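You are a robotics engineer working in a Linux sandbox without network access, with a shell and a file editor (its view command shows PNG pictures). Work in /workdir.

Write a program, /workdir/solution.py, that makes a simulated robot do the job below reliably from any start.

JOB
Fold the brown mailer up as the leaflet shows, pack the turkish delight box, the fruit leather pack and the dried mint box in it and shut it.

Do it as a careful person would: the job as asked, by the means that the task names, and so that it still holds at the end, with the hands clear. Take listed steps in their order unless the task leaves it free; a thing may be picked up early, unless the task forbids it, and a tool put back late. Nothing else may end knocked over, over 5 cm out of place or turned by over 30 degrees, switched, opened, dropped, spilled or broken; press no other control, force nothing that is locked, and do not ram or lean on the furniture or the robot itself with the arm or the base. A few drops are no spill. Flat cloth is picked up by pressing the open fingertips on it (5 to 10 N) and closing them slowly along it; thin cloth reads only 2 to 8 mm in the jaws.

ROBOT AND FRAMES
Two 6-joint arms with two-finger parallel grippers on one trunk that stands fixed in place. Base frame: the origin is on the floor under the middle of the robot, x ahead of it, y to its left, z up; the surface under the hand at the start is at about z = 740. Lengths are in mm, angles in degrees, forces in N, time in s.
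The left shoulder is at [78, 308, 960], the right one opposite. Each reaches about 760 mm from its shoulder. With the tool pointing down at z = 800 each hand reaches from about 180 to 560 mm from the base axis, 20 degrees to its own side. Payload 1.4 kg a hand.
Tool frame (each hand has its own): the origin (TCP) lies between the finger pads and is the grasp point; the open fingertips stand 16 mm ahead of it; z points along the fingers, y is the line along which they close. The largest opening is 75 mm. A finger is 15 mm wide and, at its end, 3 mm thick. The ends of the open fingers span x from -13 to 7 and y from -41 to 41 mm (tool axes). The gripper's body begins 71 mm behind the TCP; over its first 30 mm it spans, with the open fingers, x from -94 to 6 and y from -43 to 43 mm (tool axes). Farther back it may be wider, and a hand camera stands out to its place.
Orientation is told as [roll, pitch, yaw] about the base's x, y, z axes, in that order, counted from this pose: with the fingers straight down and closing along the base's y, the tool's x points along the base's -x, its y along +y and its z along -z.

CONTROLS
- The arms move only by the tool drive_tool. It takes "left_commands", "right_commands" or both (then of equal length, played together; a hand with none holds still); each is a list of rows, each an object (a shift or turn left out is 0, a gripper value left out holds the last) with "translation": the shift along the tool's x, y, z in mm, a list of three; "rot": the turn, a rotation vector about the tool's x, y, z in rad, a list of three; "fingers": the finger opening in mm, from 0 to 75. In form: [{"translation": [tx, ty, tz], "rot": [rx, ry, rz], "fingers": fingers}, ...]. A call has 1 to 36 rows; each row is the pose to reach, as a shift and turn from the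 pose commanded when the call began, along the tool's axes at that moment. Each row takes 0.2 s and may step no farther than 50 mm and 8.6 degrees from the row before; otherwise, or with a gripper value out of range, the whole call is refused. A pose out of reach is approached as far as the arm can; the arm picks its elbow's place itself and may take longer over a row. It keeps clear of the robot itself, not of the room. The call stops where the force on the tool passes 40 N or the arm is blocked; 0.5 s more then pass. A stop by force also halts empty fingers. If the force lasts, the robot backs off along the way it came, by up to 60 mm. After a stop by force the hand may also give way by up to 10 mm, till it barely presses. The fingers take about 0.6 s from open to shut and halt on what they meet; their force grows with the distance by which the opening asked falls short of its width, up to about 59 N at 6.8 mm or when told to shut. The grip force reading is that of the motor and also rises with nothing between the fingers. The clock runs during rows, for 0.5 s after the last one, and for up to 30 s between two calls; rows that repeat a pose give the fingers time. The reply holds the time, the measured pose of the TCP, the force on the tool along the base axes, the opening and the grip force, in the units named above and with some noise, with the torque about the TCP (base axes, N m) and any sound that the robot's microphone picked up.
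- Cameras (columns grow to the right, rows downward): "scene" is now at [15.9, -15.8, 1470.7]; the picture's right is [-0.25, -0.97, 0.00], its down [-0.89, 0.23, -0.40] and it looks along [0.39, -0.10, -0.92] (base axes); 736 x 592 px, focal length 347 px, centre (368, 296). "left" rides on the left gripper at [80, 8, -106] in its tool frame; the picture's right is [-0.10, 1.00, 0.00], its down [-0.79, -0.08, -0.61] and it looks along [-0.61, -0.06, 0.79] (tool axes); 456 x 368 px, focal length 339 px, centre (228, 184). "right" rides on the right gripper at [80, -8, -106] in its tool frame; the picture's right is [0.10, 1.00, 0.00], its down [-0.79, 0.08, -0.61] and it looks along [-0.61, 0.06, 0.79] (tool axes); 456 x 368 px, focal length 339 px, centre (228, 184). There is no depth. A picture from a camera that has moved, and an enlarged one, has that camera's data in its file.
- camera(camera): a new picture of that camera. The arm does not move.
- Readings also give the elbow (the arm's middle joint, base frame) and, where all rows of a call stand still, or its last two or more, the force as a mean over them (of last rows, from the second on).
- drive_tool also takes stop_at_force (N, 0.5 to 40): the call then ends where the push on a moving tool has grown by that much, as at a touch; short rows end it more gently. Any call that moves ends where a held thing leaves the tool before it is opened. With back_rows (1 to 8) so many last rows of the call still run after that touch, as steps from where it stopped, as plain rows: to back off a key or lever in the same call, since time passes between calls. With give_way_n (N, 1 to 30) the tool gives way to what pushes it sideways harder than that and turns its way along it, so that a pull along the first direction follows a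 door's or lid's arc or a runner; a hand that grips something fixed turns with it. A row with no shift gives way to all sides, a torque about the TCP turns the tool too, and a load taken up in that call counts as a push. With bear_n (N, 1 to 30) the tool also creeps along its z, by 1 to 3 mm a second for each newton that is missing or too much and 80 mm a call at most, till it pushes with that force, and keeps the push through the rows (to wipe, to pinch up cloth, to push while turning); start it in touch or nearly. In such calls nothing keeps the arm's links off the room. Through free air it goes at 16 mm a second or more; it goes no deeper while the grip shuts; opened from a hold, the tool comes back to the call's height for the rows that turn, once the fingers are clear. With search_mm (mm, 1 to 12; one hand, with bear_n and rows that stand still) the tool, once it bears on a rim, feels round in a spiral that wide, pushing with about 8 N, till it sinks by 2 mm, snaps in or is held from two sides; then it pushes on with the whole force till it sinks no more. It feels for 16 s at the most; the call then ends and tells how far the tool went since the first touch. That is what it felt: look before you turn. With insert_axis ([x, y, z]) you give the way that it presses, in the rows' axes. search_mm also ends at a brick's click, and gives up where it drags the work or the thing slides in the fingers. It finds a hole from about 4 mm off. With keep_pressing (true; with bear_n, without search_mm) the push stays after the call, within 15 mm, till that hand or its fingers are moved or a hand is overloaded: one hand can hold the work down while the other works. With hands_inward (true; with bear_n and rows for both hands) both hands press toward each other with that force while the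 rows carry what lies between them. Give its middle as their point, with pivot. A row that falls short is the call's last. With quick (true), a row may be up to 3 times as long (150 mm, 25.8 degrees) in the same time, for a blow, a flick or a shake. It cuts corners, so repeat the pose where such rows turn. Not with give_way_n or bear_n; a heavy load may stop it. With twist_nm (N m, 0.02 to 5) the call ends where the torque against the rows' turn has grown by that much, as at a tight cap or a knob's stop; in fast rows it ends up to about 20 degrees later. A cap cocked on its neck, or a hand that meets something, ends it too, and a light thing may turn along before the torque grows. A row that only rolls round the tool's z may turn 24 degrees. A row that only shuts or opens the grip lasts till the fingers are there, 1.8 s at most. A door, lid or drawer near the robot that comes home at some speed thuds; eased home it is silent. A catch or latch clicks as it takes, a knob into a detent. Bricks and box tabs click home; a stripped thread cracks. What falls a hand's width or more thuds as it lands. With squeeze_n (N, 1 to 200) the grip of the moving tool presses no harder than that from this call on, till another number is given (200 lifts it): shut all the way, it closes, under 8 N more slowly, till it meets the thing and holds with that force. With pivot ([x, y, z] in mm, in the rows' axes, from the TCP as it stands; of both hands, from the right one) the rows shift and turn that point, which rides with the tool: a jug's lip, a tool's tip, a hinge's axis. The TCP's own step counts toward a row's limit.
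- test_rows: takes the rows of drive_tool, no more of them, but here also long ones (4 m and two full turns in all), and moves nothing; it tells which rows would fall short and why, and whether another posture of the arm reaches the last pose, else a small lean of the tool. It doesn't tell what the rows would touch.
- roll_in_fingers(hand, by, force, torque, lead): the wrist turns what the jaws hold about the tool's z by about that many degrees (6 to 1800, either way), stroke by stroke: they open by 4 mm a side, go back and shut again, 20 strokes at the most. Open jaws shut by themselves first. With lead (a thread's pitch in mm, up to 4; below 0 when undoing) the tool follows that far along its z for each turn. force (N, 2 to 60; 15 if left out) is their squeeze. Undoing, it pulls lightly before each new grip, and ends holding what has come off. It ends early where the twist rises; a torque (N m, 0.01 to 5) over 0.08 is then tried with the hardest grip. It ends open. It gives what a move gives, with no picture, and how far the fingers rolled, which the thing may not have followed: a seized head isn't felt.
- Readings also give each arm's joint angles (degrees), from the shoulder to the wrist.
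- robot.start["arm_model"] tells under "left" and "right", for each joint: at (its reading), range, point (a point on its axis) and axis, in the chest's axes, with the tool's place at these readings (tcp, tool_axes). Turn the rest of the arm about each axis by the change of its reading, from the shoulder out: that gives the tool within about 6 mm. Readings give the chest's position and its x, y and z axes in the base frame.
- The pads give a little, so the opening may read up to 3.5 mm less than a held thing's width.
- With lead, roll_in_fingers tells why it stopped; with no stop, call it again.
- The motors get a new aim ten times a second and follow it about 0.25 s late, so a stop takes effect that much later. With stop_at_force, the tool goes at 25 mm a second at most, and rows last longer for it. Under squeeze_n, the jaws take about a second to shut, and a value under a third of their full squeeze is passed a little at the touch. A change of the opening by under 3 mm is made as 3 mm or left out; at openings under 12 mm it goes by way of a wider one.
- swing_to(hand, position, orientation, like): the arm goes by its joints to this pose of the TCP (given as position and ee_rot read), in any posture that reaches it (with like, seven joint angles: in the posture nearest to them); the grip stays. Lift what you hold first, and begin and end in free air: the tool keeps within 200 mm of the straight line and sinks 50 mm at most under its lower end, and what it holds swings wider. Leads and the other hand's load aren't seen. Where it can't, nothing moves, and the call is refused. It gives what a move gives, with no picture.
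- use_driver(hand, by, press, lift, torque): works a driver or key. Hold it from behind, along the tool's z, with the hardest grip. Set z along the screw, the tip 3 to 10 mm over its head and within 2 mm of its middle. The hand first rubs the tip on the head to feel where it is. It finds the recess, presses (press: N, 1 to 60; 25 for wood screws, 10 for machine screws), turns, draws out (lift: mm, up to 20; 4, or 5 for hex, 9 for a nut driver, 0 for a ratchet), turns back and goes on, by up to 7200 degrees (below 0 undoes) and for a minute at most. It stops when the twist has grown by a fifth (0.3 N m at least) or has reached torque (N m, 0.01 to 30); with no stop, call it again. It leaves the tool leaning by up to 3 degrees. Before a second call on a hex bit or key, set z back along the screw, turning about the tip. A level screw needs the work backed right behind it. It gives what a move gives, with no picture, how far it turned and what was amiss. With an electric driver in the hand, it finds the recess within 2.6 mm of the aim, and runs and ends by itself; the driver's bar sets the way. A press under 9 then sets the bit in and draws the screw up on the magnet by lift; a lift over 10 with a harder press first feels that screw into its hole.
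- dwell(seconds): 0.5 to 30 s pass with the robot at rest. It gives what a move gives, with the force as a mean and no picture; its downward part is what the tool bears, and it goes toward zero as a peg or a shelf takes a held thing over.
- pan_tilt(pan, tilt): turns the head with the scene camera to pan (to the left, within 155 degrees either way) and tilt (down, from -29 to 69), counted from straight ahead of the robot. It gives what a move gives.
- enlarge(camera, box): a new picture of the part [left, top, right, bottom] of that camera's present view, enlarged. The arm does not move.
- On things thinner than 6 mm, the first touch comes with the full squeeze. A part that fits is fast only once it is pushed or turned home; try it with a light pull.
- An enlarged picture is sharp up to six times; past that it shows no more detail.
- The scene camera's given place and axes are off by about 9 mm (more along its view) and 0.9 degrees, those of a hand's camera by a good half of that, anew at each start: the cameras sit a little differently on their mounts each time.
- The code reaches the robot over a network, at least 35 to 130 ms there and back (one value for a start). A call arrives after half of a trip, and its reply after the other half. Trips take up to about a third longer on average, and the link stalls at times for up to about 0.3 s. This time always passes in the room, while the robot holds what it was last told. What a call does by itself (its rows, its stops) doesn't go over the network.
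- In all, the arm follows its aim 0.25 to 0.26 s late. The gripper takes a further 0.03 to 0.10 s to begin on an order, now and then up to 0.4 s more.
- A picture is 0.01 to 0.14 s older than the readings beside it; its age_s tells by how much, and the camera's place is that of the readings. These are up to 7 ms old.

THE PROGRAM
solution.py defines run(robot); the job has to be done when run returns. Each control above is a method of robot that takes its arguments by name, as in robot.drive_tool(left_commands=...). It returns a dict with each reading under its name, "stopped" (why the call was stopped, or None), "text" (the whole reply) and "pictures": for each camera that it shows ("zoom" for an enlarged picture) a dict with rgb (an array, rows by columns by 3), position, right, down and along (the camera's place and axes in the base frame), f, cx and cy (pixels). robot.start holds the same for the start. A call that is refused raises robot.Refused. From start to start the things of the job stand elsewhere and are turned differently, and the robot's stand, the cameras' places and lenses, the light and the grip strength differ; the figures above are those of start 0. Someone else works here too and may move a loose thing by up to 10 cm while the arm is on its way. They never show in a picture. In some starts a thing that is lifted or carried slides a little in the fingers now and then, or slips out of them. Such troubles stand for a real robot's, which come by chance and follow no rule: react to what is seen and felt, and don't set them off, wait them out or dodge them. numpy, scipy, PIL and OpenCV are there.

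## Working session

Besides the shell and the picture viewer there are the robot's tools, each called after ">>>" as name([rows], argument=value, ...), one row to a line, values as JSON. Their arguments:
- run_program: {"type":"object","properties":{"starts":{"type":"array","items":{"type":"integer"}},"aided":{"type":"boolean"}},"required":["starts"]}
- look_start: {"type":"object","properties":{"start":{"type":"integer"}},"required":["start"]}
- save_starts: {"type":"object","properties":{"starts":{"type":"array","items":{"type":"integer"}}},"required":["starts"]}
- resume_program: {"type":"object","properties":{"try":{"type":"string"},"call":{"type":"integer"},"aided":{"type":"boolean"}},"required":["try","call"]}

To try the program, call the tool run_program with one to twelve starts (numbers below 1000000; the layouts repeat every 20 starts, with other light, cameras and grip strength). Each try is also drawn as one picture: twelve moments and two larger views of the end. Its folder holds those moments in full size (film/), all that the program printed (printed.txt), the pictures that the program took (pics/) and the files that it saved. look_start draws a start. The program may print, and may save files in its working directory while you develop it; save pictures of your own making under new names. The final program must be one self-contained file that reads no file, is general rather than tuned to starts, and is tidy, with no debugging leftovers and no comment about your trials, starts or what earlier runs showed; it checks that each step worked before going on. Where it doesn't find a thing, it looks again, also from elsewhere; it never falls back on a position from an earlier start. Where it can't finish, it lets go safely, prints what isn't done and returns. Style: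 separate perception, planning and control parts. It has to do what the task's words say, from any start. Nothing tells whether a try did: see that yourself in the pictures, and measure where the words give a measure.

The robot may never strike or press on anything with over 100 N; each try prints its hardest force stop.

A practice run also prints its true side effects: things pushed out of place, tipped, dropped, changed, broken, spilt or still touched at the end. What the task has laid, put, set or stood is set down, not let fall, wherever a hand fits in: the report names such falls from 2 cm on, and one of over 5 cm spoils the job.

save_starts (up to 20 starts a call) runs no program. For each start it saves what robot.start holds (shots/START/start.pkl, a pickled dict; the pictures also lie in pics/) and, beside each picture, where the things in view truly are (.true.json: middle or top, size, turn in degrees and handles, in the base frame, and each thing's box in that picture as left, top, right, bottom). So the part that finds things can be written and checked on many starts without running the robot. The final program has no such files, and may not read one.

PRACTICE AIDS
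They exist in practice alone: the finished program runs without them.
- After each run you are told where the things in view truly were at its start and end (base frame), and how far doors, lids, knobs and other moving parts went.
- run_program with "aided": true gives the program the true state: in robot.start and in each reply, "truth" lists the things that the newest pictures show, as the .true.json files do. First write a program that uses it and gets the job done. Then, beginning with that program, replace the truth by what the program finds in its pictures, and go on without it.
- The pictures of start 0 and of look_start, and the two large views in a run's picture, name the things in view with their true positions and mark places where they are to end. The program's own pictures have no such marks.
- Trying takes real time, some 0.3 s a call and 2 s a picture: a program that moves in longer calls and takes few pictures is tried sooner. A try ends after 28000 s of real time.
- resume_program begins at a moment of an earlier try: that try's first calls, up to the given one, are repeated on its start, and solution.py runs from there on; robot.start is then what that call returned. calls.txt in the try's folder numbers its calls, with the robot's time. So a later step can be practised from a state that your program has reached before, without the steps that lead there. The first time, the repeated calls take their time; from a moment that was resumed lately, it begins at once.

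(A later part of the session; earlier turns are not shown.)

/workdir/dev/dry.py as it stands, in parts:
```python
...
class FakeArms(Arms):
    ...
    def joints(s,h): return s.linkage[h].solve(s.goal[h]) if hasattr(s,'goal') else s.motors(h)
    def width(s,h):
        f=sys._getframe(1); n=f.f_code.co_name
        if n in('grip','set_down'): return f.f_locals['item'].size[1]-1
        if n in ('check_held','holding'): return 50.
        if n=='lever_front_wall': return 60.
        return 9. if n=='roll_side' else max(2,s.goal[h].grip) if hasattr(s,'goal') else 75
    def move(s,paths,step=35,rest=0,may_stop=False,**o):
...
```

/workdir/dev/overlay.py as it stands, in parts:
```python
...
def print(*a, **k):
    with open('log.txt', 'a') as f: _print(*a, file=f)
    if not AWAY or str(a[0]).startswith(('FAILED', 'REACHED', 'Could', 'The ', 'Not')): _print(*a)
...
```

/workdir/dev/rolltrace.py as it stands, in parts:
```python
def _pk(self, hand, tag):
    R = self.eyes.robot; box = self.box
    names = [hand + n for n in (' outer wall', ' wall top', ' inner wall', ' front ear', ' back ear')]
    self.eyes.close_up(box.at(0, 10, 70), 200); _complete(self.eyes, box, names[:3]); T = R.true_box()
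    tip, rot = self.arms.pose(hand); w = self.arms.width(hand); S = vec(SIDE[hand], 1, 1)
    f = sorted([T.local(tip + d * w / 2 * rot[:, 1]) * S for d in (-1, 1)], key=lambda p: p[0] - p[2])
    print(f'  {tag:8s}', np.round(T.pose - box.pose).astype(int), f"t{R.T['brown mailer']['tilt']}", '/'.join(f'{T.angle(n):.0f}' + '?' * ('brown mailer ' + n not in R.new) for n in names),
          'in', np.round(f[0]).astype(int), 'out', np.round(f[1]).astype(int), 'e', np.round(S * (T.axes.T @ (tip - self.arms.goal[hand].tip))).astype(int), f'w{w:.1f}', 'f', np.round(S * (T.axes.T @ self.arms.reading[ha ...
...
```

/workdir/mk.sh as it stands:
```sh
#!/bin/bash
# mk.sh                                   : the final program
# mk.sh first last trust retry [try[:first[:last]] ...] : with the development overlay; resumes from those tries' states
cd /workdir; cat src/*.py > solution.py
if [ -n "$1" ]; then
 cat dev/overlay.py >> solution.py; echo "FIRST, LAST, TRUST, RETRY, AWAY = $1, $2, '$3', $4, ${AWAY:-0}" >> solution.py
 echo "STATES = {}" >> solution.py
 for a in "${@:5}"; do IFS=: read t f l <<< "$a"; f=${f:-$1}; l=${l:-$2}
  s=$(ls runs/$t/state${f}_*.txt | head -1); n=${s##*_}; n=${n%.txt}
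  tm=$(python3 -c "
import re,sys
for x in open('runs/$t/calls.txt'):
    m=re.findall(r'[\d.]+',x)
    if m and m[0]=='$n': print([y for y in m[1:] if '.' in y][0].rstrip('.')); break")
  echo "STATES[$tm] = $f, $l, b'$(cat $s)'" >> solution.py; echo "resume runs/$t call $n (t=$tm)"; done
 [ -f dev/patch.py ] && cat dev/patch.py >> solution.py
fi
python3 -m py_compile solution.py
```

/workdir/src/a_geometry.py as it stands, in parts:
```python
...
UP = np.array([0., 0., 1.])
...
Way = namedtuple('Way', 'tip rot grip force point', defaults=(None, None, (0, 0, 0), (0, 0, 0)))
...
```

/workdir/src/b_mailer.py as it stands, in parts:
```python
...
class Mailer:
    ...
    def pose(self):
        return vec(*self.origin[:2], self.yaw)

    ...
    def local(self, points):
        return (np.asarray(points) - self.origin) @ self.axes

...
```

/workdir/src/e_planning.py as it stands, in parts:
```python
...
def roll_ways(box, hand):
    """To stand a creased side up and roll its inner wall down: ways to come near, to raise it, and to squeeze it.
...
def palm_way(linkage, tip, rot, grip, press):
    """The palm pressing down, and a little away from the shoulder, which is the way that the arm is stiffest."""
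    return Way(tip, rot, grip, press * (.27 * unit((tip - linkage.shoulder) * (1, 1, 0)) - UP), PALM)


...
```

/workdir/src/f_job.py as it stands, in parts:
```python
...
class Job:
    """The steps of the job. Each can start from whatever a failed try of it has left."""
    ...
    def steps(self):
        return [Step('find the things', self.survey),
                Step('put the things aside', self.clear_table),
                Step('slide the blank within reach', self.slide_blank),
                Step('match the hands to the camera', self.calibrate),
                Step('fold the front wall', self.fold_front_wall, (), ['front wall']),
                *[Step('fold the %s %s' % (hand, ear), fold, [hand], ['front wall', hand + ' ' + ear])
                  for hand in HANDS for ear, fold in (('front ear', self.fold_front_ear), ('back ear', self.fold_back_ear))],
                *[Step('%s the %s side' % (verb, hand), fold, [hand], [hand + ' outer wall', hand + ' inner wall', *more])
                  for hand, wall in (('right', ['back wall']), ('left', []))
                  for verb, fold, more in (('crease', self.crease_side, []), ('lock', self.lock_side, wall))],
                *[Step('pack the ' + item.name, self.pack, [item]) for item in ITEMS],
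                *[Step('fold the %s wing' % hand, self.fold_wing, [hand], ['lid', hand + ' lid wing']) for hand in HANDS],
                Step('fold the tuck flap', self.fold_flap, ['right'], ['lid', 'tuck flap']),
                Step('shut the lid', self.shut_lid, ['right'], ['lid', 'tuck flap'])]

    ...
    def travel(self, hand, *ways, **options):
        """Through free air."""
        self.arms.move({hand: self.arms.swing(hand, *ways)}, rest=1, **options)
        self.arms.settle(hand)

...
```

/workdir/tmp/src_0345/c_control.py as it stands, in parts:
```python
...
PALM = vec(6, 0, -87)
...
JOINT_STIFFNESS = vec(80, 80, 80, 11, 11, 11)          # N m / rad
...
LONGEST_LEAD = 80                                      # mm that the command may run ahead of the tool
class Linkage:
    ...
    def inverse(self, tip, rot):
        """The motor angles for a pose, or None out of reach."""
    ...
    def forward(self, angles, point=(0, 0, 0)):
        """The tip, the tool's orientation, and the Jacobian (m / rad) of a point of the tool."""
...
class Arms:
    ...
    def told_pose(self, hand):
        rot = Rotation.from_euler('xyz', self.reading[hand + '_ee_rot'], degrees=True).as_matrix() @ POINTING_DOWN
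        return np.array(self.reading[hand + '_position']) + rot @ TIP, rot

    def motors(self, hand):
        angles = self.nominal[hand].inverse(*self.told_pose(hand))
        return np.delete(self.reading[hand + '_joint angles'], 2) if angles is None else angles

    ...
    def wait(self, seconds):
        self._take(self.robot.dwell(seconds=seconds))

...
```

```bash
cd /workdir; for s in 112 113 115 116 119 103 104 108 109; do echo == $s; sed -n '/^10 lock/,/^11 /p;/^12 lock/,/^13 /p' runs/114_start$s/log.txt | grep -v "SHORT\|held up\|approach\|pin:" | sed 's/raise_back_wall/rbw/g; s/lock_side/ls/g' | cut -c1-150; done | head -120
```

```text
== 112
10 lock the right side t=669
  [283] unhold:1473<rbw:1825 [334.4  89.7 -88.7] t0 F=87 err [-0.3  0.8 -0.5] F-1
  [305] tow:1494<rbw:1840 [347.7  35.8 -96.7] t0 lbe=100 err [-3.7 -1.4 -0.6] 
  [307] tow:1494<rbw:1840 [363.9   7.9 -91.7] t0 lbe=102 err [-1.3  0.9 -0. ] 
  [313] ls:1882 [367.9   3.9 -88.7] t1 lid=-2 tuck=5? row=40? err [ 0.2  3.1 -0. ] lid-2 tuck+0 row+0
    321 heard: click, click
  [330] ls:1896 [373.9   7.  -85.7] t0 lid=-5? tuck=6? row=90 rwt=79 riw=100 err [-2.5  2.4 -0.1] lid+0 tuck+0 row-2
11 crease the left side t=831
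12 lock the left side t=895
  [360] ls:1882 [367.   -5.1 -90.7] t0 lid=-2 tuck=3? low=51? liw=38 rwt=79 riw=100 err [-0.7  1.9 -0.3] lid-0 tuck+0 low+0
    368 heard: click, click
  [375] ls:1896 [371.   -4.1 -91.7] t0 lid=-1 tuck=2? low=90? lwt=79 liw=100 rwt=79 riw=100 err [-0.7  1.6  0.4] lid+0 tuck+0 low+0
13 pack the turkish delight box t=937
== 113
10 lock the right side t=769
  [305] unhold:1473<rbw:1825 [340.5   3.1 -89.4] t0 F=87 riw=37 err [-0.1  0.   0.6] F-1
  [321] tow:1494<rbw:1840 [342.5   3.  -90.4] t0 err [ 0.7 -0.2  0.8] 
  [323] tow:1494<rbw:1840 [355.5   1.  -91.4] t0 B=58 err [ 0.4 -0.2  0.2] 
  [329] ls:1882 [356.5   1.  -91.4] t0 lid=0 tuck=5? row=46? riw=37 err [-0.6 -0.5 -0.2] lid-1 tuck+0 row+0
    338 heard: click, click
  [347] ls:1896 [361.5   0.9 -89.4] t0 lid=-2? tuck=4? row=90 rwt=79 riw=100 err [ 0.  -0.1 -0.2] lid+0 tuck+0 row-1
11 crease the left side t=918
12 lock the left side t=1056
  [397] ls:1882 [357.5  -4.  -90.4] t0 lid=-2 tuck=5? low=48? rwt=79 riw=100 err [ 0.3 -0.6  0.2] lid-1 tuck+0 low+0
    406 heard: click, click
  [413] ls:1896 [358.5  -6.  -91.4] t0 lid=-1 tuck=3? low=89? liw=100 rwt=79 riw=100 err [ 0.8 -0.4  0.6] lid+0 tuck+0 low+0
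13 pack the turkish delight box t=1101
== 115
10 lock the right side t=758
  [308] unhold:1473<rbw:1825 [336.9  -1.2 -88.5] t0 F=89 err [ 0.5  0.7 -0.3] F-1
  [330] tow:1494<rbw:1840 [339.9  -0.3 -88.5] t0 B=58 BAD [-5.4  0.5 -0.3] 
  [332] tow:1494<rbw:1840 [357.9   0.6 -90.5] t0 B=57 err [ 0.2  0.  -0.2] 
  [338] ls:1882 [361.9   0.5 -90.5] t0 lid=0 tuck=4? row=43? err [-0.3  0.7 -0.4] lid-1 tuck+0 row+0
    347 heard: click, click
  [356] ls:1896 [367.9   0.5 -86.5] t0 lid=-2? tuck=3? row=90 rwt=81 riw=98 err [-0.3  0.4 -0.4] lid+0 tuck+0 row-1
11 crease the left side t=920
12 lock the left side t=981
  [384] ls:1882 [365.9  -2.5 -86.5] t0 lid=-1 tuck=3? low=47? liw=36 rwt=81 riw=98 err [ 0.3  0.9 -1. ] lid-0 tuck+0 low+0
   STOP 393 roll_side:1856<ls:1884 stopped in row 3 (left hand): the force on the tool passed its limit at 42 N (the readings are from after the 
  [403] ls:1882 [371.9  -2.6 -87.5] t0 lid=-1 tuck=3? low=44? liw=108 rwt=81 riw=98 err [ 0.1  1.1 -0.6] lid-0 tuck+0 low+0
   STOP 413 roll_side:1856<ls:1884 stopped in row 4 (left hand): the force on the tool passed its limit at 41 N (the readings are from after the 
  [422] ls:1882 [375.9  -4.6 -88.5] t0 lid=-1 tuck=3? low=44? liw=108 rwt=81 riw=98 err [ 0.4  1.4 -0.3] lid-0 tuck+0 low+0
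    432 heard: click, click
  [439] ls:1896 [379.8  -7.6 -88.5] t0 lid=-1 tuck=2? low=89? liw=98 rwt=81 riw=98 err [ 0.6  1.3 -0.9] lid+0 tuck+0 low+0
13 pack the turkish delight box t=1117
== 116
10 lock the right side t=689
  [282] unhold:1473<rbw:1825 [356.6   0.6 -89.6] t0 F=85 err [-0.3  0.6  0.4] F-1
  [302] ls:1882 [358.6   1.6 -88.6] t0 lid=0 tuck=5? row=44? err [-0.5 -0.1 -0.1] lid-1 tuck+0 row+0
    310 heard: click, click
  [319] ls:1896 [366.6   1.5 -84.6] t0 lid=-2? tuck=4? row=90 rwt=82 BAD [-0.1  0.9  0.2] lid+0 tuck+0 row+10
11 crease the left side t=830
12 lock the left side t=896
  [351] ls:1882 [366.5  -3.5 -90.6] t0 lid=-1 tuck=4? low=49? rwt=82 err [ 0.   0.5 -0.3] lid-0 tuck+0 low+0
    359 heard: click, click
  [366] ls:1896 [368.5  -4.5 -91.6] t0 lid=-1 tuck=-0? low=89? liw=100 rwt=82 err [0.1 0.2 0.3] lid+2 tuck+0 low+0
13 pack the turkish delight box t=939
== 119
10 lock the right side t=734
  [305] unhold:1473<rbw:1825 [314.9 -47.7 -93.1] t0 F=85 lfe=70 err [-0.5  1.  -0.2] F-1
  [322] tow:1494<rbw:1840 [348.5 -20.1 -87.1] t0 B=59 lfe=70 err [-0.6  2.7 -0.5] 
  [324] tow:1494<rbw:1840 [366.2  -3.9 -88.1] t0 B=58 lfe=70 err [-0.7  2.4 -0.4] 
  [330] ls:1882 [373.1   2.2 -88.1] t0 lid=-0 tuck=5? lfe=70 row=45? err [-0.1  0.8 -0.6] lid-1 tuck+0 row+0
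   STOP 339 roll_side:1856<ls:1884 stopped in row 4 (right hand): the force on the tool passed its limit at 43 N (the readings are from after the
  [349] ls:1882 [382.2  -0.6 -85.1] t1 lid=-0 tuck=5? lfe=70 row=50? err [0.1 1.9 0.3] lid-0 tuck+0 row+0
  [358] ls:1882 [390.1   2.5 -80.1] t0 lid=-0 tuck=0? lfe=70 row=46? rwt=2 riw=75 err [ 0.1  0.6 -0.4] lid+1 tuck+0 row+0
   STOP 360 roll_side:1850<ls:1884 stopped in row 14 (right hand): the held thing left the tool; the commanded pose is now the measured one
    367 heard: click, click
  [377] ls:1896 [401.2  -3.3 -74.1] t0 lid=-2? tuck=4? lfe=70 row=90 rwt=79 riw=100 err [ 0.3  0.5 -0.1] lid+0 tuck+0 row+0
11 crease the left side t=951
12 lock the left side t=1016
  [407] ls:1882 [377.2  -3.7 -90.1] t0 lid=-0 tuck=4? low=47? liw=39 rwt=79 riw=100 err [-0.3  0.7 -0.5] lid-0 tuck+0 low+0
   STOP 417 roll_side:1856<ls:1884 stopped in row 3 (left hand): the force on the tool passed its limit at 40 N (the readings are from after the 
  [426] ls:1882 [378.2  -3.7 -91.1] t2 lid=-0 tuck=-0? low=51? rwt=79 riw=100 err [-0.8  0.2 -0.1] lid+1 tuck+0 low+0
  [435] ls:1882 [386.3  -7.6 -93.1] t2 lid=-0 tuck=2? low=45? lwt=15 rwt=79 riw=100 err [ 1.4 -1.1 -2.1] lid+1 tuck+0 low+0
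    443 heard: click, click
  [450] ls:1896 [383.3 -10.6 -93.1] t1 lid=-1 tuck=-4? low=90? liw=98 rwt=79 riw=100 err [ 0.3  1.4 -0.8] lid+0 tuck+0 low+0
13 pack the turkish delight box t=1124
== 103
10 lock the right side t=700
  [295] unhold:1473<rbw:1825 [308.2 -50.3 -92.5] t0 F=85 err [2.1 0.3 0.3] F-1
Could not lock the right side: the mailer is not seen clearly.
  [402]  [316.2 -50.4 -92.5] t27 B=-3? row=49 riw=28 BAD [7.1 0.  0.8] row+5 riw+10 B+0
  [468]  [308.2 -49.3 -87.5] t0 B=35 lbe=71 row=43? riw=28? err [1.1 1.4 0.2] row+0 riw+0 B-2
  [478] pinch:1434<rbw:1837 [309.2 -50.3 -87.5] t0 B=30 lbe=53 err [1.4 0.9 0.7] B-2 lbe+1
  [485] tow:1494<rbw:1840 [338.5 -20.6 -87.5] t0 B=57 err [ 1.4 -0.7  0.5] 
  [487] tow:1494<rbw:1840 [362.6  -1.8 -89.5] t0 B=56 err [ 0.9 -0.4  0.3] 
  [493] ls:1882 [373.7   6.1 -89.5] t0 lid=-1 tuck=4? row=44? err [ 1.8 -0.   0.8] lid-1 tuck+0 row+0
  [510] ls:1882 [374.7   5.1 -87.5] t0 lid=-1 tuck=5? row=51? err [1.9 0.4 0.4] lid-0 tuck+0 row+0
   STOP 512 roll_side:1850<ls:1884 stopped in row 13 (right hand): the held thing left the tool; the commanded pose is now the measured one
   STOP 516 roll_side:1851<ls:1884 stopped in row 3 (right hand): the held thing left the tool; the commanded pose is now the measured one
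    524 heard: click, click
  [533] ls:1896 [377.7   6.  -86.5] t0 lid=-3? tuck=4? lbe=68 row=90 rwt=81 riw=98 err [1.3 0.6 0.8] lid+0 tuck+0 row-0
11 crease the left side t=1242
12 lock the left side t=1308
  [563] ls:1882 [369.6  -3.9 -91.5] t0 lid=-1 tuck=4? low=48? liw=40 rwt=81 riw=98 err [1.3 0.7 0.4] lid-1 tuck+0 low+0
  [580] ls:1882 [370.6  -3.9 -91.5] t1 lid=-1 tuck=3? low=57? rwt=81 riw=98 err [1.5 0.9 0.5] lid+1 tuck+0 low+0
  [592] ls:1882 [385.5 -18.  -94.5] t2 lid=-1 tuck=-1? lfe=88 lbe=90 low=47? rwt=81 riw=98 err [4.2 0.1 0.4] lid+5 tuck+0 low+0
   STOP 594 roll_side:1850<ls:1884 stopped in row 14 (left hand): the held thing left the tool; the commanded pose is now the measured one
    604 heard: click, click
  [611] ls:1896 [381.5 -13.  -93.5] t1 lid=-1 tuck=1? low=89? rwt=81 riw=98 err [1.3 0.6 0.6] lid+2 tuck+0 low+0
13 pack the turkish delight box t=1430
== 104
10 lock the right side t=722
  [286] unhold:1473<rbw:1825 [315.  -39.2 -92.7] t0 F=86 err [0.5 1.6 0.1] F-1
  [303] tow:1494<rbw:1840 [339.9 -21.1 -86.7] t0 err [-0.4  3.5 -0.1] 
  [305] tow:1494<rbw:1840 [360.8  -6.  -88.7] t0 B=58 lbe=82 err [-0.4  3.6  0.3] 
  [311] ls:1882 [365.8  -1.9 -87.7] t0 lid=-0 tuck=4? row=43? err [-0.2  1.4 -0.1] lid-0 tuck+0 row+0
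    320 heard: click, click
  [329] ls:1896 [370.8  -1.9 -83.7] t0 lid=-2? tuck=2? row=90 rwt=81 riw=98 err [ 0.8  0.8 -0.1] lid+0 tuck+0 row-1
11 crease the left side t=877
12 lock the left side t=945
  [361] ls:1882 [364.8  -8.9 -90.7] t0 lid=-2 tuck=3? low=46? liw=39 rwt=81 riw=98 err [ 0.3  1.6 -0.2] lid-0 tuck+0 low+0
  [378] ls:1882 [367.8  -7.9 -90.7] t0 lid=-1 tuck=3? low=52? rwt=81 riw=98 err [ 0.7  0.8 -0.6] lid-0 tuck+0 low+0
  [388] ls:1882 [384.9 -21.8 -93.7] t1 lid=-1 tuck=0? low=47? liw=73 rwt=81 riw=98 err [-1.2  0.4  0.3] lid+2 tuck+0 low+0
   STOP 390 roll_side:1850<ls:1884 stopped in row 14 (left hand): the held thing left the tool; the commanded pose is now the measured one
   STOP 394 roll_side:1851<ls:1884 stopped in row 5 (left hand): the held thing left the tool; the commanded pose is now the measured one
  [411] ls:1882 [383.8 -16.8 -92.7] t2 lid=-0 tuck=1? low=57? rwt=81 riw=98 err [ 0.2  1.5 -0.2] lid+2 tuck+0 low+0
  [420] ls:1882 [391.9 -21.8 -93.7] t3 lid=-0 tuck=1? lfe=92 low=48? liw=74 rwt=81 riw=98 err [-3.2  1.5 -0.5] lid+2 tuck+0 low+0
```

```bash
cd /workdir; cat dev/rolltrace.py | head -14; sed -n 1,44p src/b_mailer.py; for s in 108 109 104; do echo == $s; sed -n '/^10 lock/,/^11 /p;/^12 lock/,/^13 /p' runs/114_start$s/log.txt | grep "lock_side:1882\|heard\|STOP" | sed 's/raise_back_wall/rbw/g; s/lock_side/ls/g' | cut -c1-110; done
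```

```text
def _pk(self, hand, tag):
    R = self.eyes.robot; box = self.box
    names = [hand + n for n in (' outer wall', ' wall top', ' inner wall', ' front ear', ' back ear')]
    self.eyes.close_up(box.at(0, 10, 70), 200); _complete(self.eyes, box, names[:3]); T = R.true_box()
    tip, rot = self.arms.pose(hand); w = self.arms.width(hand); S = vec(SIDE[hand], 1, 1)
    f = sorted([T.local(tip + d * w / 2 * rot[:, 1]) * S for d in (-1, 1)], key=lambda p: p[0] - p[2])
    print(f'  {tag:8s}', np.round(T.pose - box.pose).astype(int), f"t{R.T['brown mailer']['tilt']}", '/'.join(f'{T.angle(n):.0f}' + '?' * ('brown mailer ' + n not in R.new) for n in names),
          'in', np.round(f[0]).astype(int), 'out', np.round(f[1]).astype(int), 'e', np.round(S * (T.axes.T @ (tip - self.arms.goal[hand].tip))).astype(int), f'w{w:.1f}', 'f', np.round(S * (T.axes.T @ self.arms.reading[hand + '_force'])).astype(int), self.arms.clicks)
_run1 = run
def run(robot):
    try: _run1(robot)
    except SystemExit: pass

# ================================================================ the mailer

CARD = 3.
Panel = namedtuple('Panel', 'parent hinge out outline')


def _panels():
    """The blank laid flat: u to the right, v toward the lid. Each panel turns up about its hinge."""
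    def mirrored(half):
        return half + [(-u, v) for u, v in half[::-1]]
    table = {
        'base': (None, (0, 0), (0, 0), mirrored([(93.4, -56.5), (93.4, 56.5)])),
        'front wall': ('base', (0, -56.5), (0, -1), mirrored([(90, -56.5), (90, -121.5)])),
        'back wall': ('base', (0, 56.5), (0, 1), mirrored([(90, 56.5), (90, 121.5)])),
        'lid': ('back wall', (0, 121.5), (0, 1), mirrored([(81.7, 121.5), (81.7, 231.8)])),
        'tuck flap': ('lid', (0, 231.8), (0, 1), mirrored([(77.2, 231.8), (77.2, 271), (71.5, 285), (57, 291)]))}
    ear = [(90, 120), (118, 117.6), (142.2, 103.8), (142.2, 63.5), (138.4, 59.6), (90, 59.5)]
    wing = [(81.7, 124.4), (90, 125.6), (99.6, 129.7), (110, 136.8), (118.7, 145.6), (127.5, 156.8), (137, 170.3),
            (137, 205), (81.7, 224.4)]
    for hand, s in SIDE.items():
        for name, parent, hinge, outline in (
                (' front ear', 'front wall', 90, [(u, -v) for u, v in ear]),
                (' back ear', 'back wall', 90, ear),
                (' lid wing', 'lid', 81.7, wing),
                (' outer wall', 'base', 93.4, [(93.4, -58), (158.3, -58), (158.3, 58), (93.4, 58)]),
                (' wall top', hand + ' outer wall', 158.3, [(158.3, -56), (165.2, -56), (165.2, 56), (158.3, 56)]),
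                (' inner wall', hand + ' wall top', 165.2, [(165.2, -54), (227.5, -50.7), (227.5, 50.7), (165.2, 54)])):
            table[hand + name] = (parent, (s * hinge, 0), (s, 0), [(s * u, v) for u, v in outline])
    return {name: Panel(parent, vec(*hinge, 0), vec(*out, 0), np.array([(u, v, 0) for u, v in outline], float))
            for name, (parent, hinge, out, outline) in table.items()}


PANELS = _panels()


def side_angles(hand, outer, top, inner):
    return {hand + ' outer wall': outer, hand + ' wall top': top, hand + ' inner wall': inner}


def sprung_back(angle):
    """Where a crease comes to rest after it was held at this angle for some seconds."""
    return .635 * (angle - 12)

== 108
  [333] ls:1882 [350.5  -0.9 -89.8] t0 lid=0 tuck=5? row=44? err [ 1.2 -0.5 -0.2] lid-1 tuck+0 row+0
  [350] ls:1882 [355.5  -2.9 -87.8] t0 lid=0 tuck=1? row=57? err [ 1.3 -0.9 -0.4] lid+1 tuck+0 row+0
   STOP 353 roll_side:1851<ls:1884 stopped in row 16 (right hand): the held thing left the tool; the commanded
  [370] ls:1882 [369.5   0.2 -84.8] t0 lid=0 tuck=3? row=49? rwt=27 err [ 1.   0.4 -0.1] lid+0 tuck+0 row+0
   STOP 372 roll_side:1850<ls:1884 stopped in row 14 (right hand): the held thing left the tool; the commanded
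    381 heard: click, click
  [422] ls:1882 [362.5  -4.9 -90.8] t0 lid=-2 tuck=4? low=49? rwt=78 riw=101 err [ 1.2  0.1 -0.2] lid-0 tuck+0
  [439] ls:1882 [364.5  -4.9 -90.8] t0 lid=-1 tuck=2? low=57? rwt=78 riw=101 err [ 1.4 -0.1 -0.8] lid+1 tuck+0
   STOP 441 roll_side:1850<ls:1884 stopped in row 13 (left hand): the held thing left the tool; the commanded 
   STOP 452 roll_side:1856<ls:1884 stopped in row 5 (left hand): the force on the tool passed its limit at 43 
    452 heard: click, click
== 109
  [322] ls:1882 [360.6  -1.2 -90.7] t0 lid=-0 tuck=5? row=43? err [1.6 1.4 0.7] lid-1 tuck+0 row+0
    332 heard: click, click
  [369] ls:1882 [365.5  -7.3 -89.7] t0 lid=-2 tuck=4? low=37? liw=42 err [1.6 0.9 0.7] lid-1 tuck+0 low+0
    377 heard: click, click
== 104
  [311] ls:1882 [365.8  -1.9 -87.7] t0 lid=-0 tuck=4? row=43? err [-0.2  1.4 -0.1] lid-0 tuck+0 row+0
    320 heard: click, click
  [361] ls:1882 [364.8  -8.9 -90.7] t0 lid=-2 tuck=3? low=46? liw=39 rwt=81 riw=98 err [ 0.3  1.6 -0.2] lid-0 
  [378] ls:1882 [367.8  -7.9 -90.7] t0 lid=-1 tuck=3? low=52? rwt=81 riw=98 err [ 0.7  0.8 -0.6] lid-0 tuck+0 
  [388] ls:1882 [384.9 -21.8 -93.7] t1 lid=-1 tuck=0? low=47? liw=73 rwt=81 riw=98 err [-1.2  0.4  0.3] lid+2 
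   STOP 390 roll_side:1850<ls:1884 stopped in row 14 (left hand): the held thing left the tool; the commanded 
   STOP 394 roll_side:1851<ls:1884 stopped in row 5 (left hand): the held thing left the tool; the commanded p
  [411] ls:1882 [383.8 -16.8 -92.7] t2 lid=-0 tuck=1? low=57? rwt=81 riw=98 err [ 0.2  1.5 -0.2] lid+2 tuck+0 
  [420] ls:1882 [391.9 -21.8 -93.7] t3 lid=-0 tuck=1? lfe=92 low=48? liw=74 rwt=81 riw=98 err [-3.2  1.5 -0.5]
   STOP 422 roll_side:1850<ls:1884 stopped in row 14 (left hand): the held thing left the tool; the commanded 
    431 heard: click, click
```

```bash
cd /workdir; cat > dev/rollexp.py <<'EOF'
def roll_side(self, hand, clicks):
    global LONGEST_LEAD
    A = self.arms; linkage = A.linkage[hand]
    near, rise, squeeze = roll_ways(self.box, hand)
    self.travel(hand, *near, squeeze_n=200)
    A.move({hand: rise}, step=12)
    A.move({hand: squeeze}, step=8, rest=6); _pk(self, hand, 'squeeze')
    if not 6 < A.width(hand) < 13: raise SystemExit
    tip, rot = A.pose(hand)
    A.move({hand: [Way(tip, rot, 13), Way(tip - 7 * UP, rot, 13, -8 * UP, PALM)]}, step=5, rest=2)
    def info(tag):
        _pk(self, hand, tag)
        lag = A.nominal[hand].inverse(*A.command[hand]) - A.motors(hand); J = linkage.forward(A.joints(hand), PALM)[2]; tip, r = A.pose(hand)
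        print('        lag', np.linalg.norm(A.command[hand][0] - A.told_pose(hand)[0]).round(), 'F', (self.box.axes.T @ np.linalg.lstsq(J.T, np.radians(lag) * JOINT_STIFFNESS, rcond=None)[0]).round(), 'z', (self.box.axes.T @ r[:, 2] * 100).round(), 'palm', self.box.local(tip + r @ PALM).round())
    for press, grip in ((14, 13), (14, 0), (23, 0), (29, 0), (34, 0)):
        A.move({hand: [palm_way(linkage, A.pose(hand)[0], rot, grip, press)]}, step=10, rest=3, may_stop=True, squeeze_n=3)
        if grip == 0: info(f'{press},{grip}')
        if A.clicks >= clicks: raise SystemExit
    for k in range(4):
        A.wait(5); _pk(self, hand, 'dwell')
        if A.clicks >= clicks: raise SystemExit
    for press in (37, 40, 43):
        A.move({hand: [palm_way(linkage, A.pose(hand)[0], rot, 0, press)]}, step=10, rest=3, may_stop=True, squeeze_n=3); info(f'{press}')
        if A.clicks >= clicks or np.linalg.norm(A.goal[hand].force) == 0: raise SystemExit
        A.wait(5); _pk(self, hand, 'dwell')
    raise SystemExit
Job.roll_side = roll_side
EOF
cat dev/rolltrace.py dev/rollexp.py > dev/patch.py; ./mk.sh 10 10 vision 0 114_start108:10:10 114_start115:12:12 114_start104:12:12 114_start117:10:10 114_start119:10:10
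```

```text
resume runs/114_start108 call 308 (t=759.3)
resume runs/114_start115 call 381 (t=981.1)
resume runs/114_start104 call 358 (t=945.1)
resume runs/114_start117 call 289 (t=746.0)
resume runs/114_start119 call 302 (t=733.8)
```

```bash
cd /workdir; ls; ls dev; cat dev/patch.py | head -150; wc -l src/*
```

```text
__pycache__
dev
mk.sh
pics
runs
shots
solution.py
src
start0
tmp
z.sh
b_model.py
c_control.py
d_aid.py
dry.py
e1.py
e2.py
e3.py
e4.py
ed.py
evali.py
evalv.py
f_fold.py
fake.py
geo.py
io.py
kin.py
lib0.py
load.py
log.sh
looks.py
mont.py
old_lever.py
overlay.py
p_fit.py
patch.py
rect.py
roll1.py
rollexp.py
rolltrace.py
shape.py
t_cal.py
t_cal2.py
t_cal3.py
t_cal4.py
t_cal5.py
t_survey.py
trace.py
watch.py
x.py
x_cal.py
def _pk(self, hand, tag):
    R = self.eyes.robot; box = self.box
    names = [hand + n for n in (' outer wall', ' wall top', ' inner wall', ' front ear', ' back ear')]
    self.eyes.close_up(box.at(0, 10, 70), 200); _complete(self.eyes, box, names[:3]); T = R.true_box()
    tip, rot = self.arms.pose(hand); w = self.arms.width(hand); S = vec(SIDE[hand], 1, 1)
    f = sorted([T.local(tip + d * w / 2 * rot[:, 1]) * S for d in (-1, 1)], key=lambda p: p[0] - p[2])
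    print(f'  {tag:8s}', np.round(T.pose - box.pose).astype(int), f"t{R.T['brown mailer']['tilt']}", '/'.join(f'{T.angle(n):.0f}' + '?' * ('brown mailer ' + n not in R.new) for n in names),
          'in', np.round(f[0]).astype(int), 'out', np.round(f[1]).astype(int), 'e', np.round(S * (T.axes.T @ (tip - self.arms.goal[hand].tip))).astype(int), f'w{w:.1f}', 'f', np.round(S * (T.axes.T @ self.arms.reading[hand + '_force'])).astype(int), self.arms.clicks)
_run1 = run
def run(robot):
    try: _run1(robot)
    except SystemExit: pass
def roll_side(self, hand, clicks):
    global LONGEST_LEAD
    A = self.arms; linkage = A.linkage[hand]
    near, rise, squeeze = roll_ways(self.box, hand)
    self.travel(hand, *near, squeeze_n=200)
    A.move({hand: rise}, step=12)
    A.move({hand: squeeze}, step=8, rest=6); _pk(self, hand, 'squeeze')
    if not 6 < A.width(hand) < 13: raise SystemExit
    tip, rot = A.pose(hand)
    A.move({hand: [Way(tip, rot, 13), Way(tip - 7 * UP, rot, 13, -8 * UP, PALM)]}, step=5, rest=2)
    def info(tag):
        _pk(self, hand, tag)
        lag = A.nominal[hand].inverse(*A.command[hand]) - A.motors(hand); J = linkage.forward(A.joints(hand), PALM)[2]; tip, r = A.pose(hand)
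        print('        lag', np.linalg.norm(A.command[hand][0] - A.told_pose(hand)[0]).round(), 'F', (self.box.axes.T @ np.linalg.lstsq(J.T, np.radians(lag) * JOINT_STIFFNESS, rcond=None)[0]).round(), 'z', (self.box.axes.T @ r[:, 2] * 100).round(), 'palm', self.box.local(tip + r @ PALM).round())
    for press, grip in ((14, 13), (14, 0), (23, 0), (29, 0), (34, 0)):
        A.move({hand: [palm_way(linkage, A.pose(hand)[0], rot, grip, press)]}, step=10, rest=3, may_stop=True, squeeze_n=3)
        if grip == 0: info(f'{press},{grip}')
        if A.clicks >= clicks: raise SystemExit
    for k in range(4):
        A.wait(5); _pk(self, hand, 'dwell')
        if A.clicks >= clicks: raise SystemExit
    for press in (37, 40, 43):
        A.move({hand: [palm_way(linkage, A.pose(hand)[0], rot, 0, press)]}, step=10, rest=3, may_stop=True, squeeze_n=3); info(f'{press}')
        if A.clicks >= clicks or np.linalg.norm(A.goal[hand].force) == 0: raise SystemExit
        A.wait(5); _pk(self, hand, 'dwell')
    raise SystemExit
Job.roll_side = roll_side
    91 src/a_geometry.py
   106 src/b_mailer.py
   239 src/c_control.py
   519 src/d_perception.py
   342 src/e_planning.py
   699 src/f_job.py
  1996 total
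```

>>> resume_program(try="runs/114_start108", call=308, aided=true)

```text
start 108: the program ran to its end; ended at 847 s after 39 calls; force stops 1, the hardest at 40 N; side effects: parcel left back ear is still touched; parcel right side is still touched; parcel right inner is still touched; parcel right roll is still touched; picture: runs/115_start108/film.png
truly, at the start (base frame, mm): brown mailer middle [380.0, -184.0, 741.0], turned -114.0 degrees; turkish delight box middle [562.0, 139.0, 751.0], turned 39.0 degrees; brown mailer inside top [384.0, -185.0, 743.0], turned -114.0 degrees; fruit leather pack middle [535.0, -18.0, 749.0], turned -111.0 degrees; dried mint box middle [447.0, 153.0, 749.0], turned 124.0 degrees; brown mailer right outer wall middle [330.0, -299.0, 741.0], turned to -0.0 degrees (shut 90.0, open 0.0); brown mailer right back ear middle [414.0, -324.0, 741.0], turned to 0.0 degrees (shut 90.0, open 0.0); brown mailer back wall middle [462.0, -219.0, 741.0], turned to 0.0 degrees (shut 90.0, open 0.0); brown mailer right wall top middle [315.0, -332.0, 741.0], turned to 0.0 degrees (shut 90.0, open 0.0); brown mailer right front ear middle [254.0, -254.0, 741.0], turned to -0.0 degrees (shut 90.0, open 0.0); brown mailer front wall middle [299.0, -148.0, 741.0], turned to -0.0 degrees (shut 90.0, open 0.0); brown mailer right inner wall middle [301.0, -364.0, 741.0], turned to 0.0 degrees (shut 90.0, open 0.0); brown mailer right lid wing middle [499.0, -352.0, 741.0], turned to 0.0 degrees (shut 90.0, open 0.0); brown mailer lid middle [542.0, -255.0, 741.0], turned to -0.0 degrees (shut 90.0, open 0.0); brown mailer left outer wall middle [431.0, -68.0, 741.0], turned to -0.0 degrees (shut 90.0, open 0.0); brown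 mailer left back ear middle [507.0, -114.0, 741.0], turned to 0.0 degrees (shut 90.0, open 0.0)
truly, at the end (base frame, mm): brown mailer middle [352.0, -3.0, 741.0], turned -88.0 degrees; turkish delight box middle [510.0, 373.0, 751.0], turned -88.0 degrees; brown mailer inside top [356.0, -3.0, 743.0], turned -88.0 degrees; fruit leather pack middle [313.0, 384.0, 749.0], turned 91.0 degrees; dried mint box middle [401.0, 376.0, 749.0], turned 91.0 degrees; brown mailer right outer wall middle [355.0, -96.0, 774.0], turned to 89.6 degrees (shut 90.0, open 0.0); brown mailer right wall top middle [355.0, -93.0, 807.0], turned to 81.0 degrees (shut 90.0, open 0.0); brown mailer right front ear middle [320.0, -94.0, 775.0], turned to 89.5 degrees (shut 90.0, open 0.0); brown mailer left front ear middle [314.0, 90.0, 775.0], turned to 80.1 degrees (shut 90.0, open 0.0); brown mailer left outer wall middle [347.0, 123.0, 742.0], turned to 0.5 degrees (shut 90.0, open 0.0); brown mailer left lid wing middle [416.0, 106.0, 861.0], turned to 1.0 degrees (shut 90.0, open 0.0); brown mailer left wall top middle [346.0, 159.0, 742.0], turned to 0.1 degrees (shut 90.0, open 0.0); brown mailer back wall middle [411.0, -1.0, 774.0], turned to 84.0 degrees (shut 90.0, open 0.0); brown mailer right lid wing middle [424.0, -106.0, 861.0], turned to 1.0 degrees (shut 90.0, open 0.0); brown mailer front wall middle [292.0, -5.0, 774.0], turned to 84.8 degrees (shut 90.0, open 0.0); brown mailer left inner wall middle [345.0, 194.0, 742.0], turned to 0.0 degrees (shut 90.0, open 0.0)
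truly, parts that move: brown mailer right outer wall turns from 90 (shut) to 0 (open) degrees: -0 at the start, -2 to 90.5 on the way, 89.6 at the end; brown mailer right back ear turns from 90 (shut) to 0 (open) degrees: 0 at the start, 0 to 123.5 on the way, 89.5 at the end; brown mailer back wall turns from 90 (shut) to 0 (open) degrees: 0 at the start, -4.4 to 84 on the way, 84 at the end; brown mailer right wall top turns from 90 (shut) to 0 (open) degrees: 0 at the start, 0 to 81 on the way, 81 at the end; brown mailer right front ear turns from 90 (shut) to 0 (open) degrees: -0 at the start, -16.9 to 139.1 on the way, 89.5 at the end; brown mailer front wall turns from 90 (shut) to 0 (open) degrees: -0 at the start, -0 to 144.3 on the way, 84.8 at the end; brown mailer right inner wall turns from 90 (shut) to 0 (open) degrees: 0 at the start, -0.1 to 123.1 on the way, 99.4 at the end; brown mailer right lid wing turns from 90 (shut) to 0 (open) degrees: 0 at the start, 0 to 1 on the way, 1 at the end
10 lock the right side t=759
  [311] unhold:1473<raise_back_wall:1825 [350.5  -0.9 -89.8] t0 F=86 err [ 0.6 -0.6  0.1] F-1
  [313] pin:1477<raise_back_wall:1826 [350.5  -0.9 -89.8] t0 err [ 0.6 -0.7  0.1] 
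  [333] lock_side:1882 [351.5  -0.9 -89.8] t0 lid=0 tuck=5? row=44? err [ 0.8 -0.2 -0.2] lid-1 tuck+0 row+0
  squeeze  [4 0 2] t0 90/56/123/90/90 in [88 18 29] out [96 18 29] e [ 1 -6 -4] w8.3 f [ 0 -1 -1] 0
  14,0     [ 4 -1  2] t0 90/63/116/90/90 in [86 18 24] out [95 18 25] e [2 0 0] w9.5 f [ 1 -1  5] 0
        lag 22.0 F [-3.  2. -9.] z [  0.  74. -67.] palm [ 91. -43.  78.]
  23,0     [ 4 -1  2] t0 90/66/114/90/90 in [86 16 23] out [95 16 23] e [ 0 -1 -1] w9.4 f [-1 -3 16] 0
        lag 47.0 F [  0.   3. -16.] z [ -0.  74. -67.] palm [ 91. -44.  77.]
  29,0     [ 4 -1  2] t0 90/78/102/90/90 in [87 17 22] out [96 17 22] e [ 1  1 -1] w9.6 f [ 0 -4 20] 0
        lag 65.0 F [ -4.   3. -24.] z [  0.  75. -67.] palm [ 91. -44.  76.]
    346 heard: click, click
  34,0     [ 4 -1  2] t0 90/81/99/90/90 in [86 15 19] out [96 15 19] e [-1 -2 -3] w9.6 f [-1 -7 26] 2
        lag 79.0 F [ -3.   9. -32.] z [ -0.  75. -67.] palm [ 91. -46.  73.]
```

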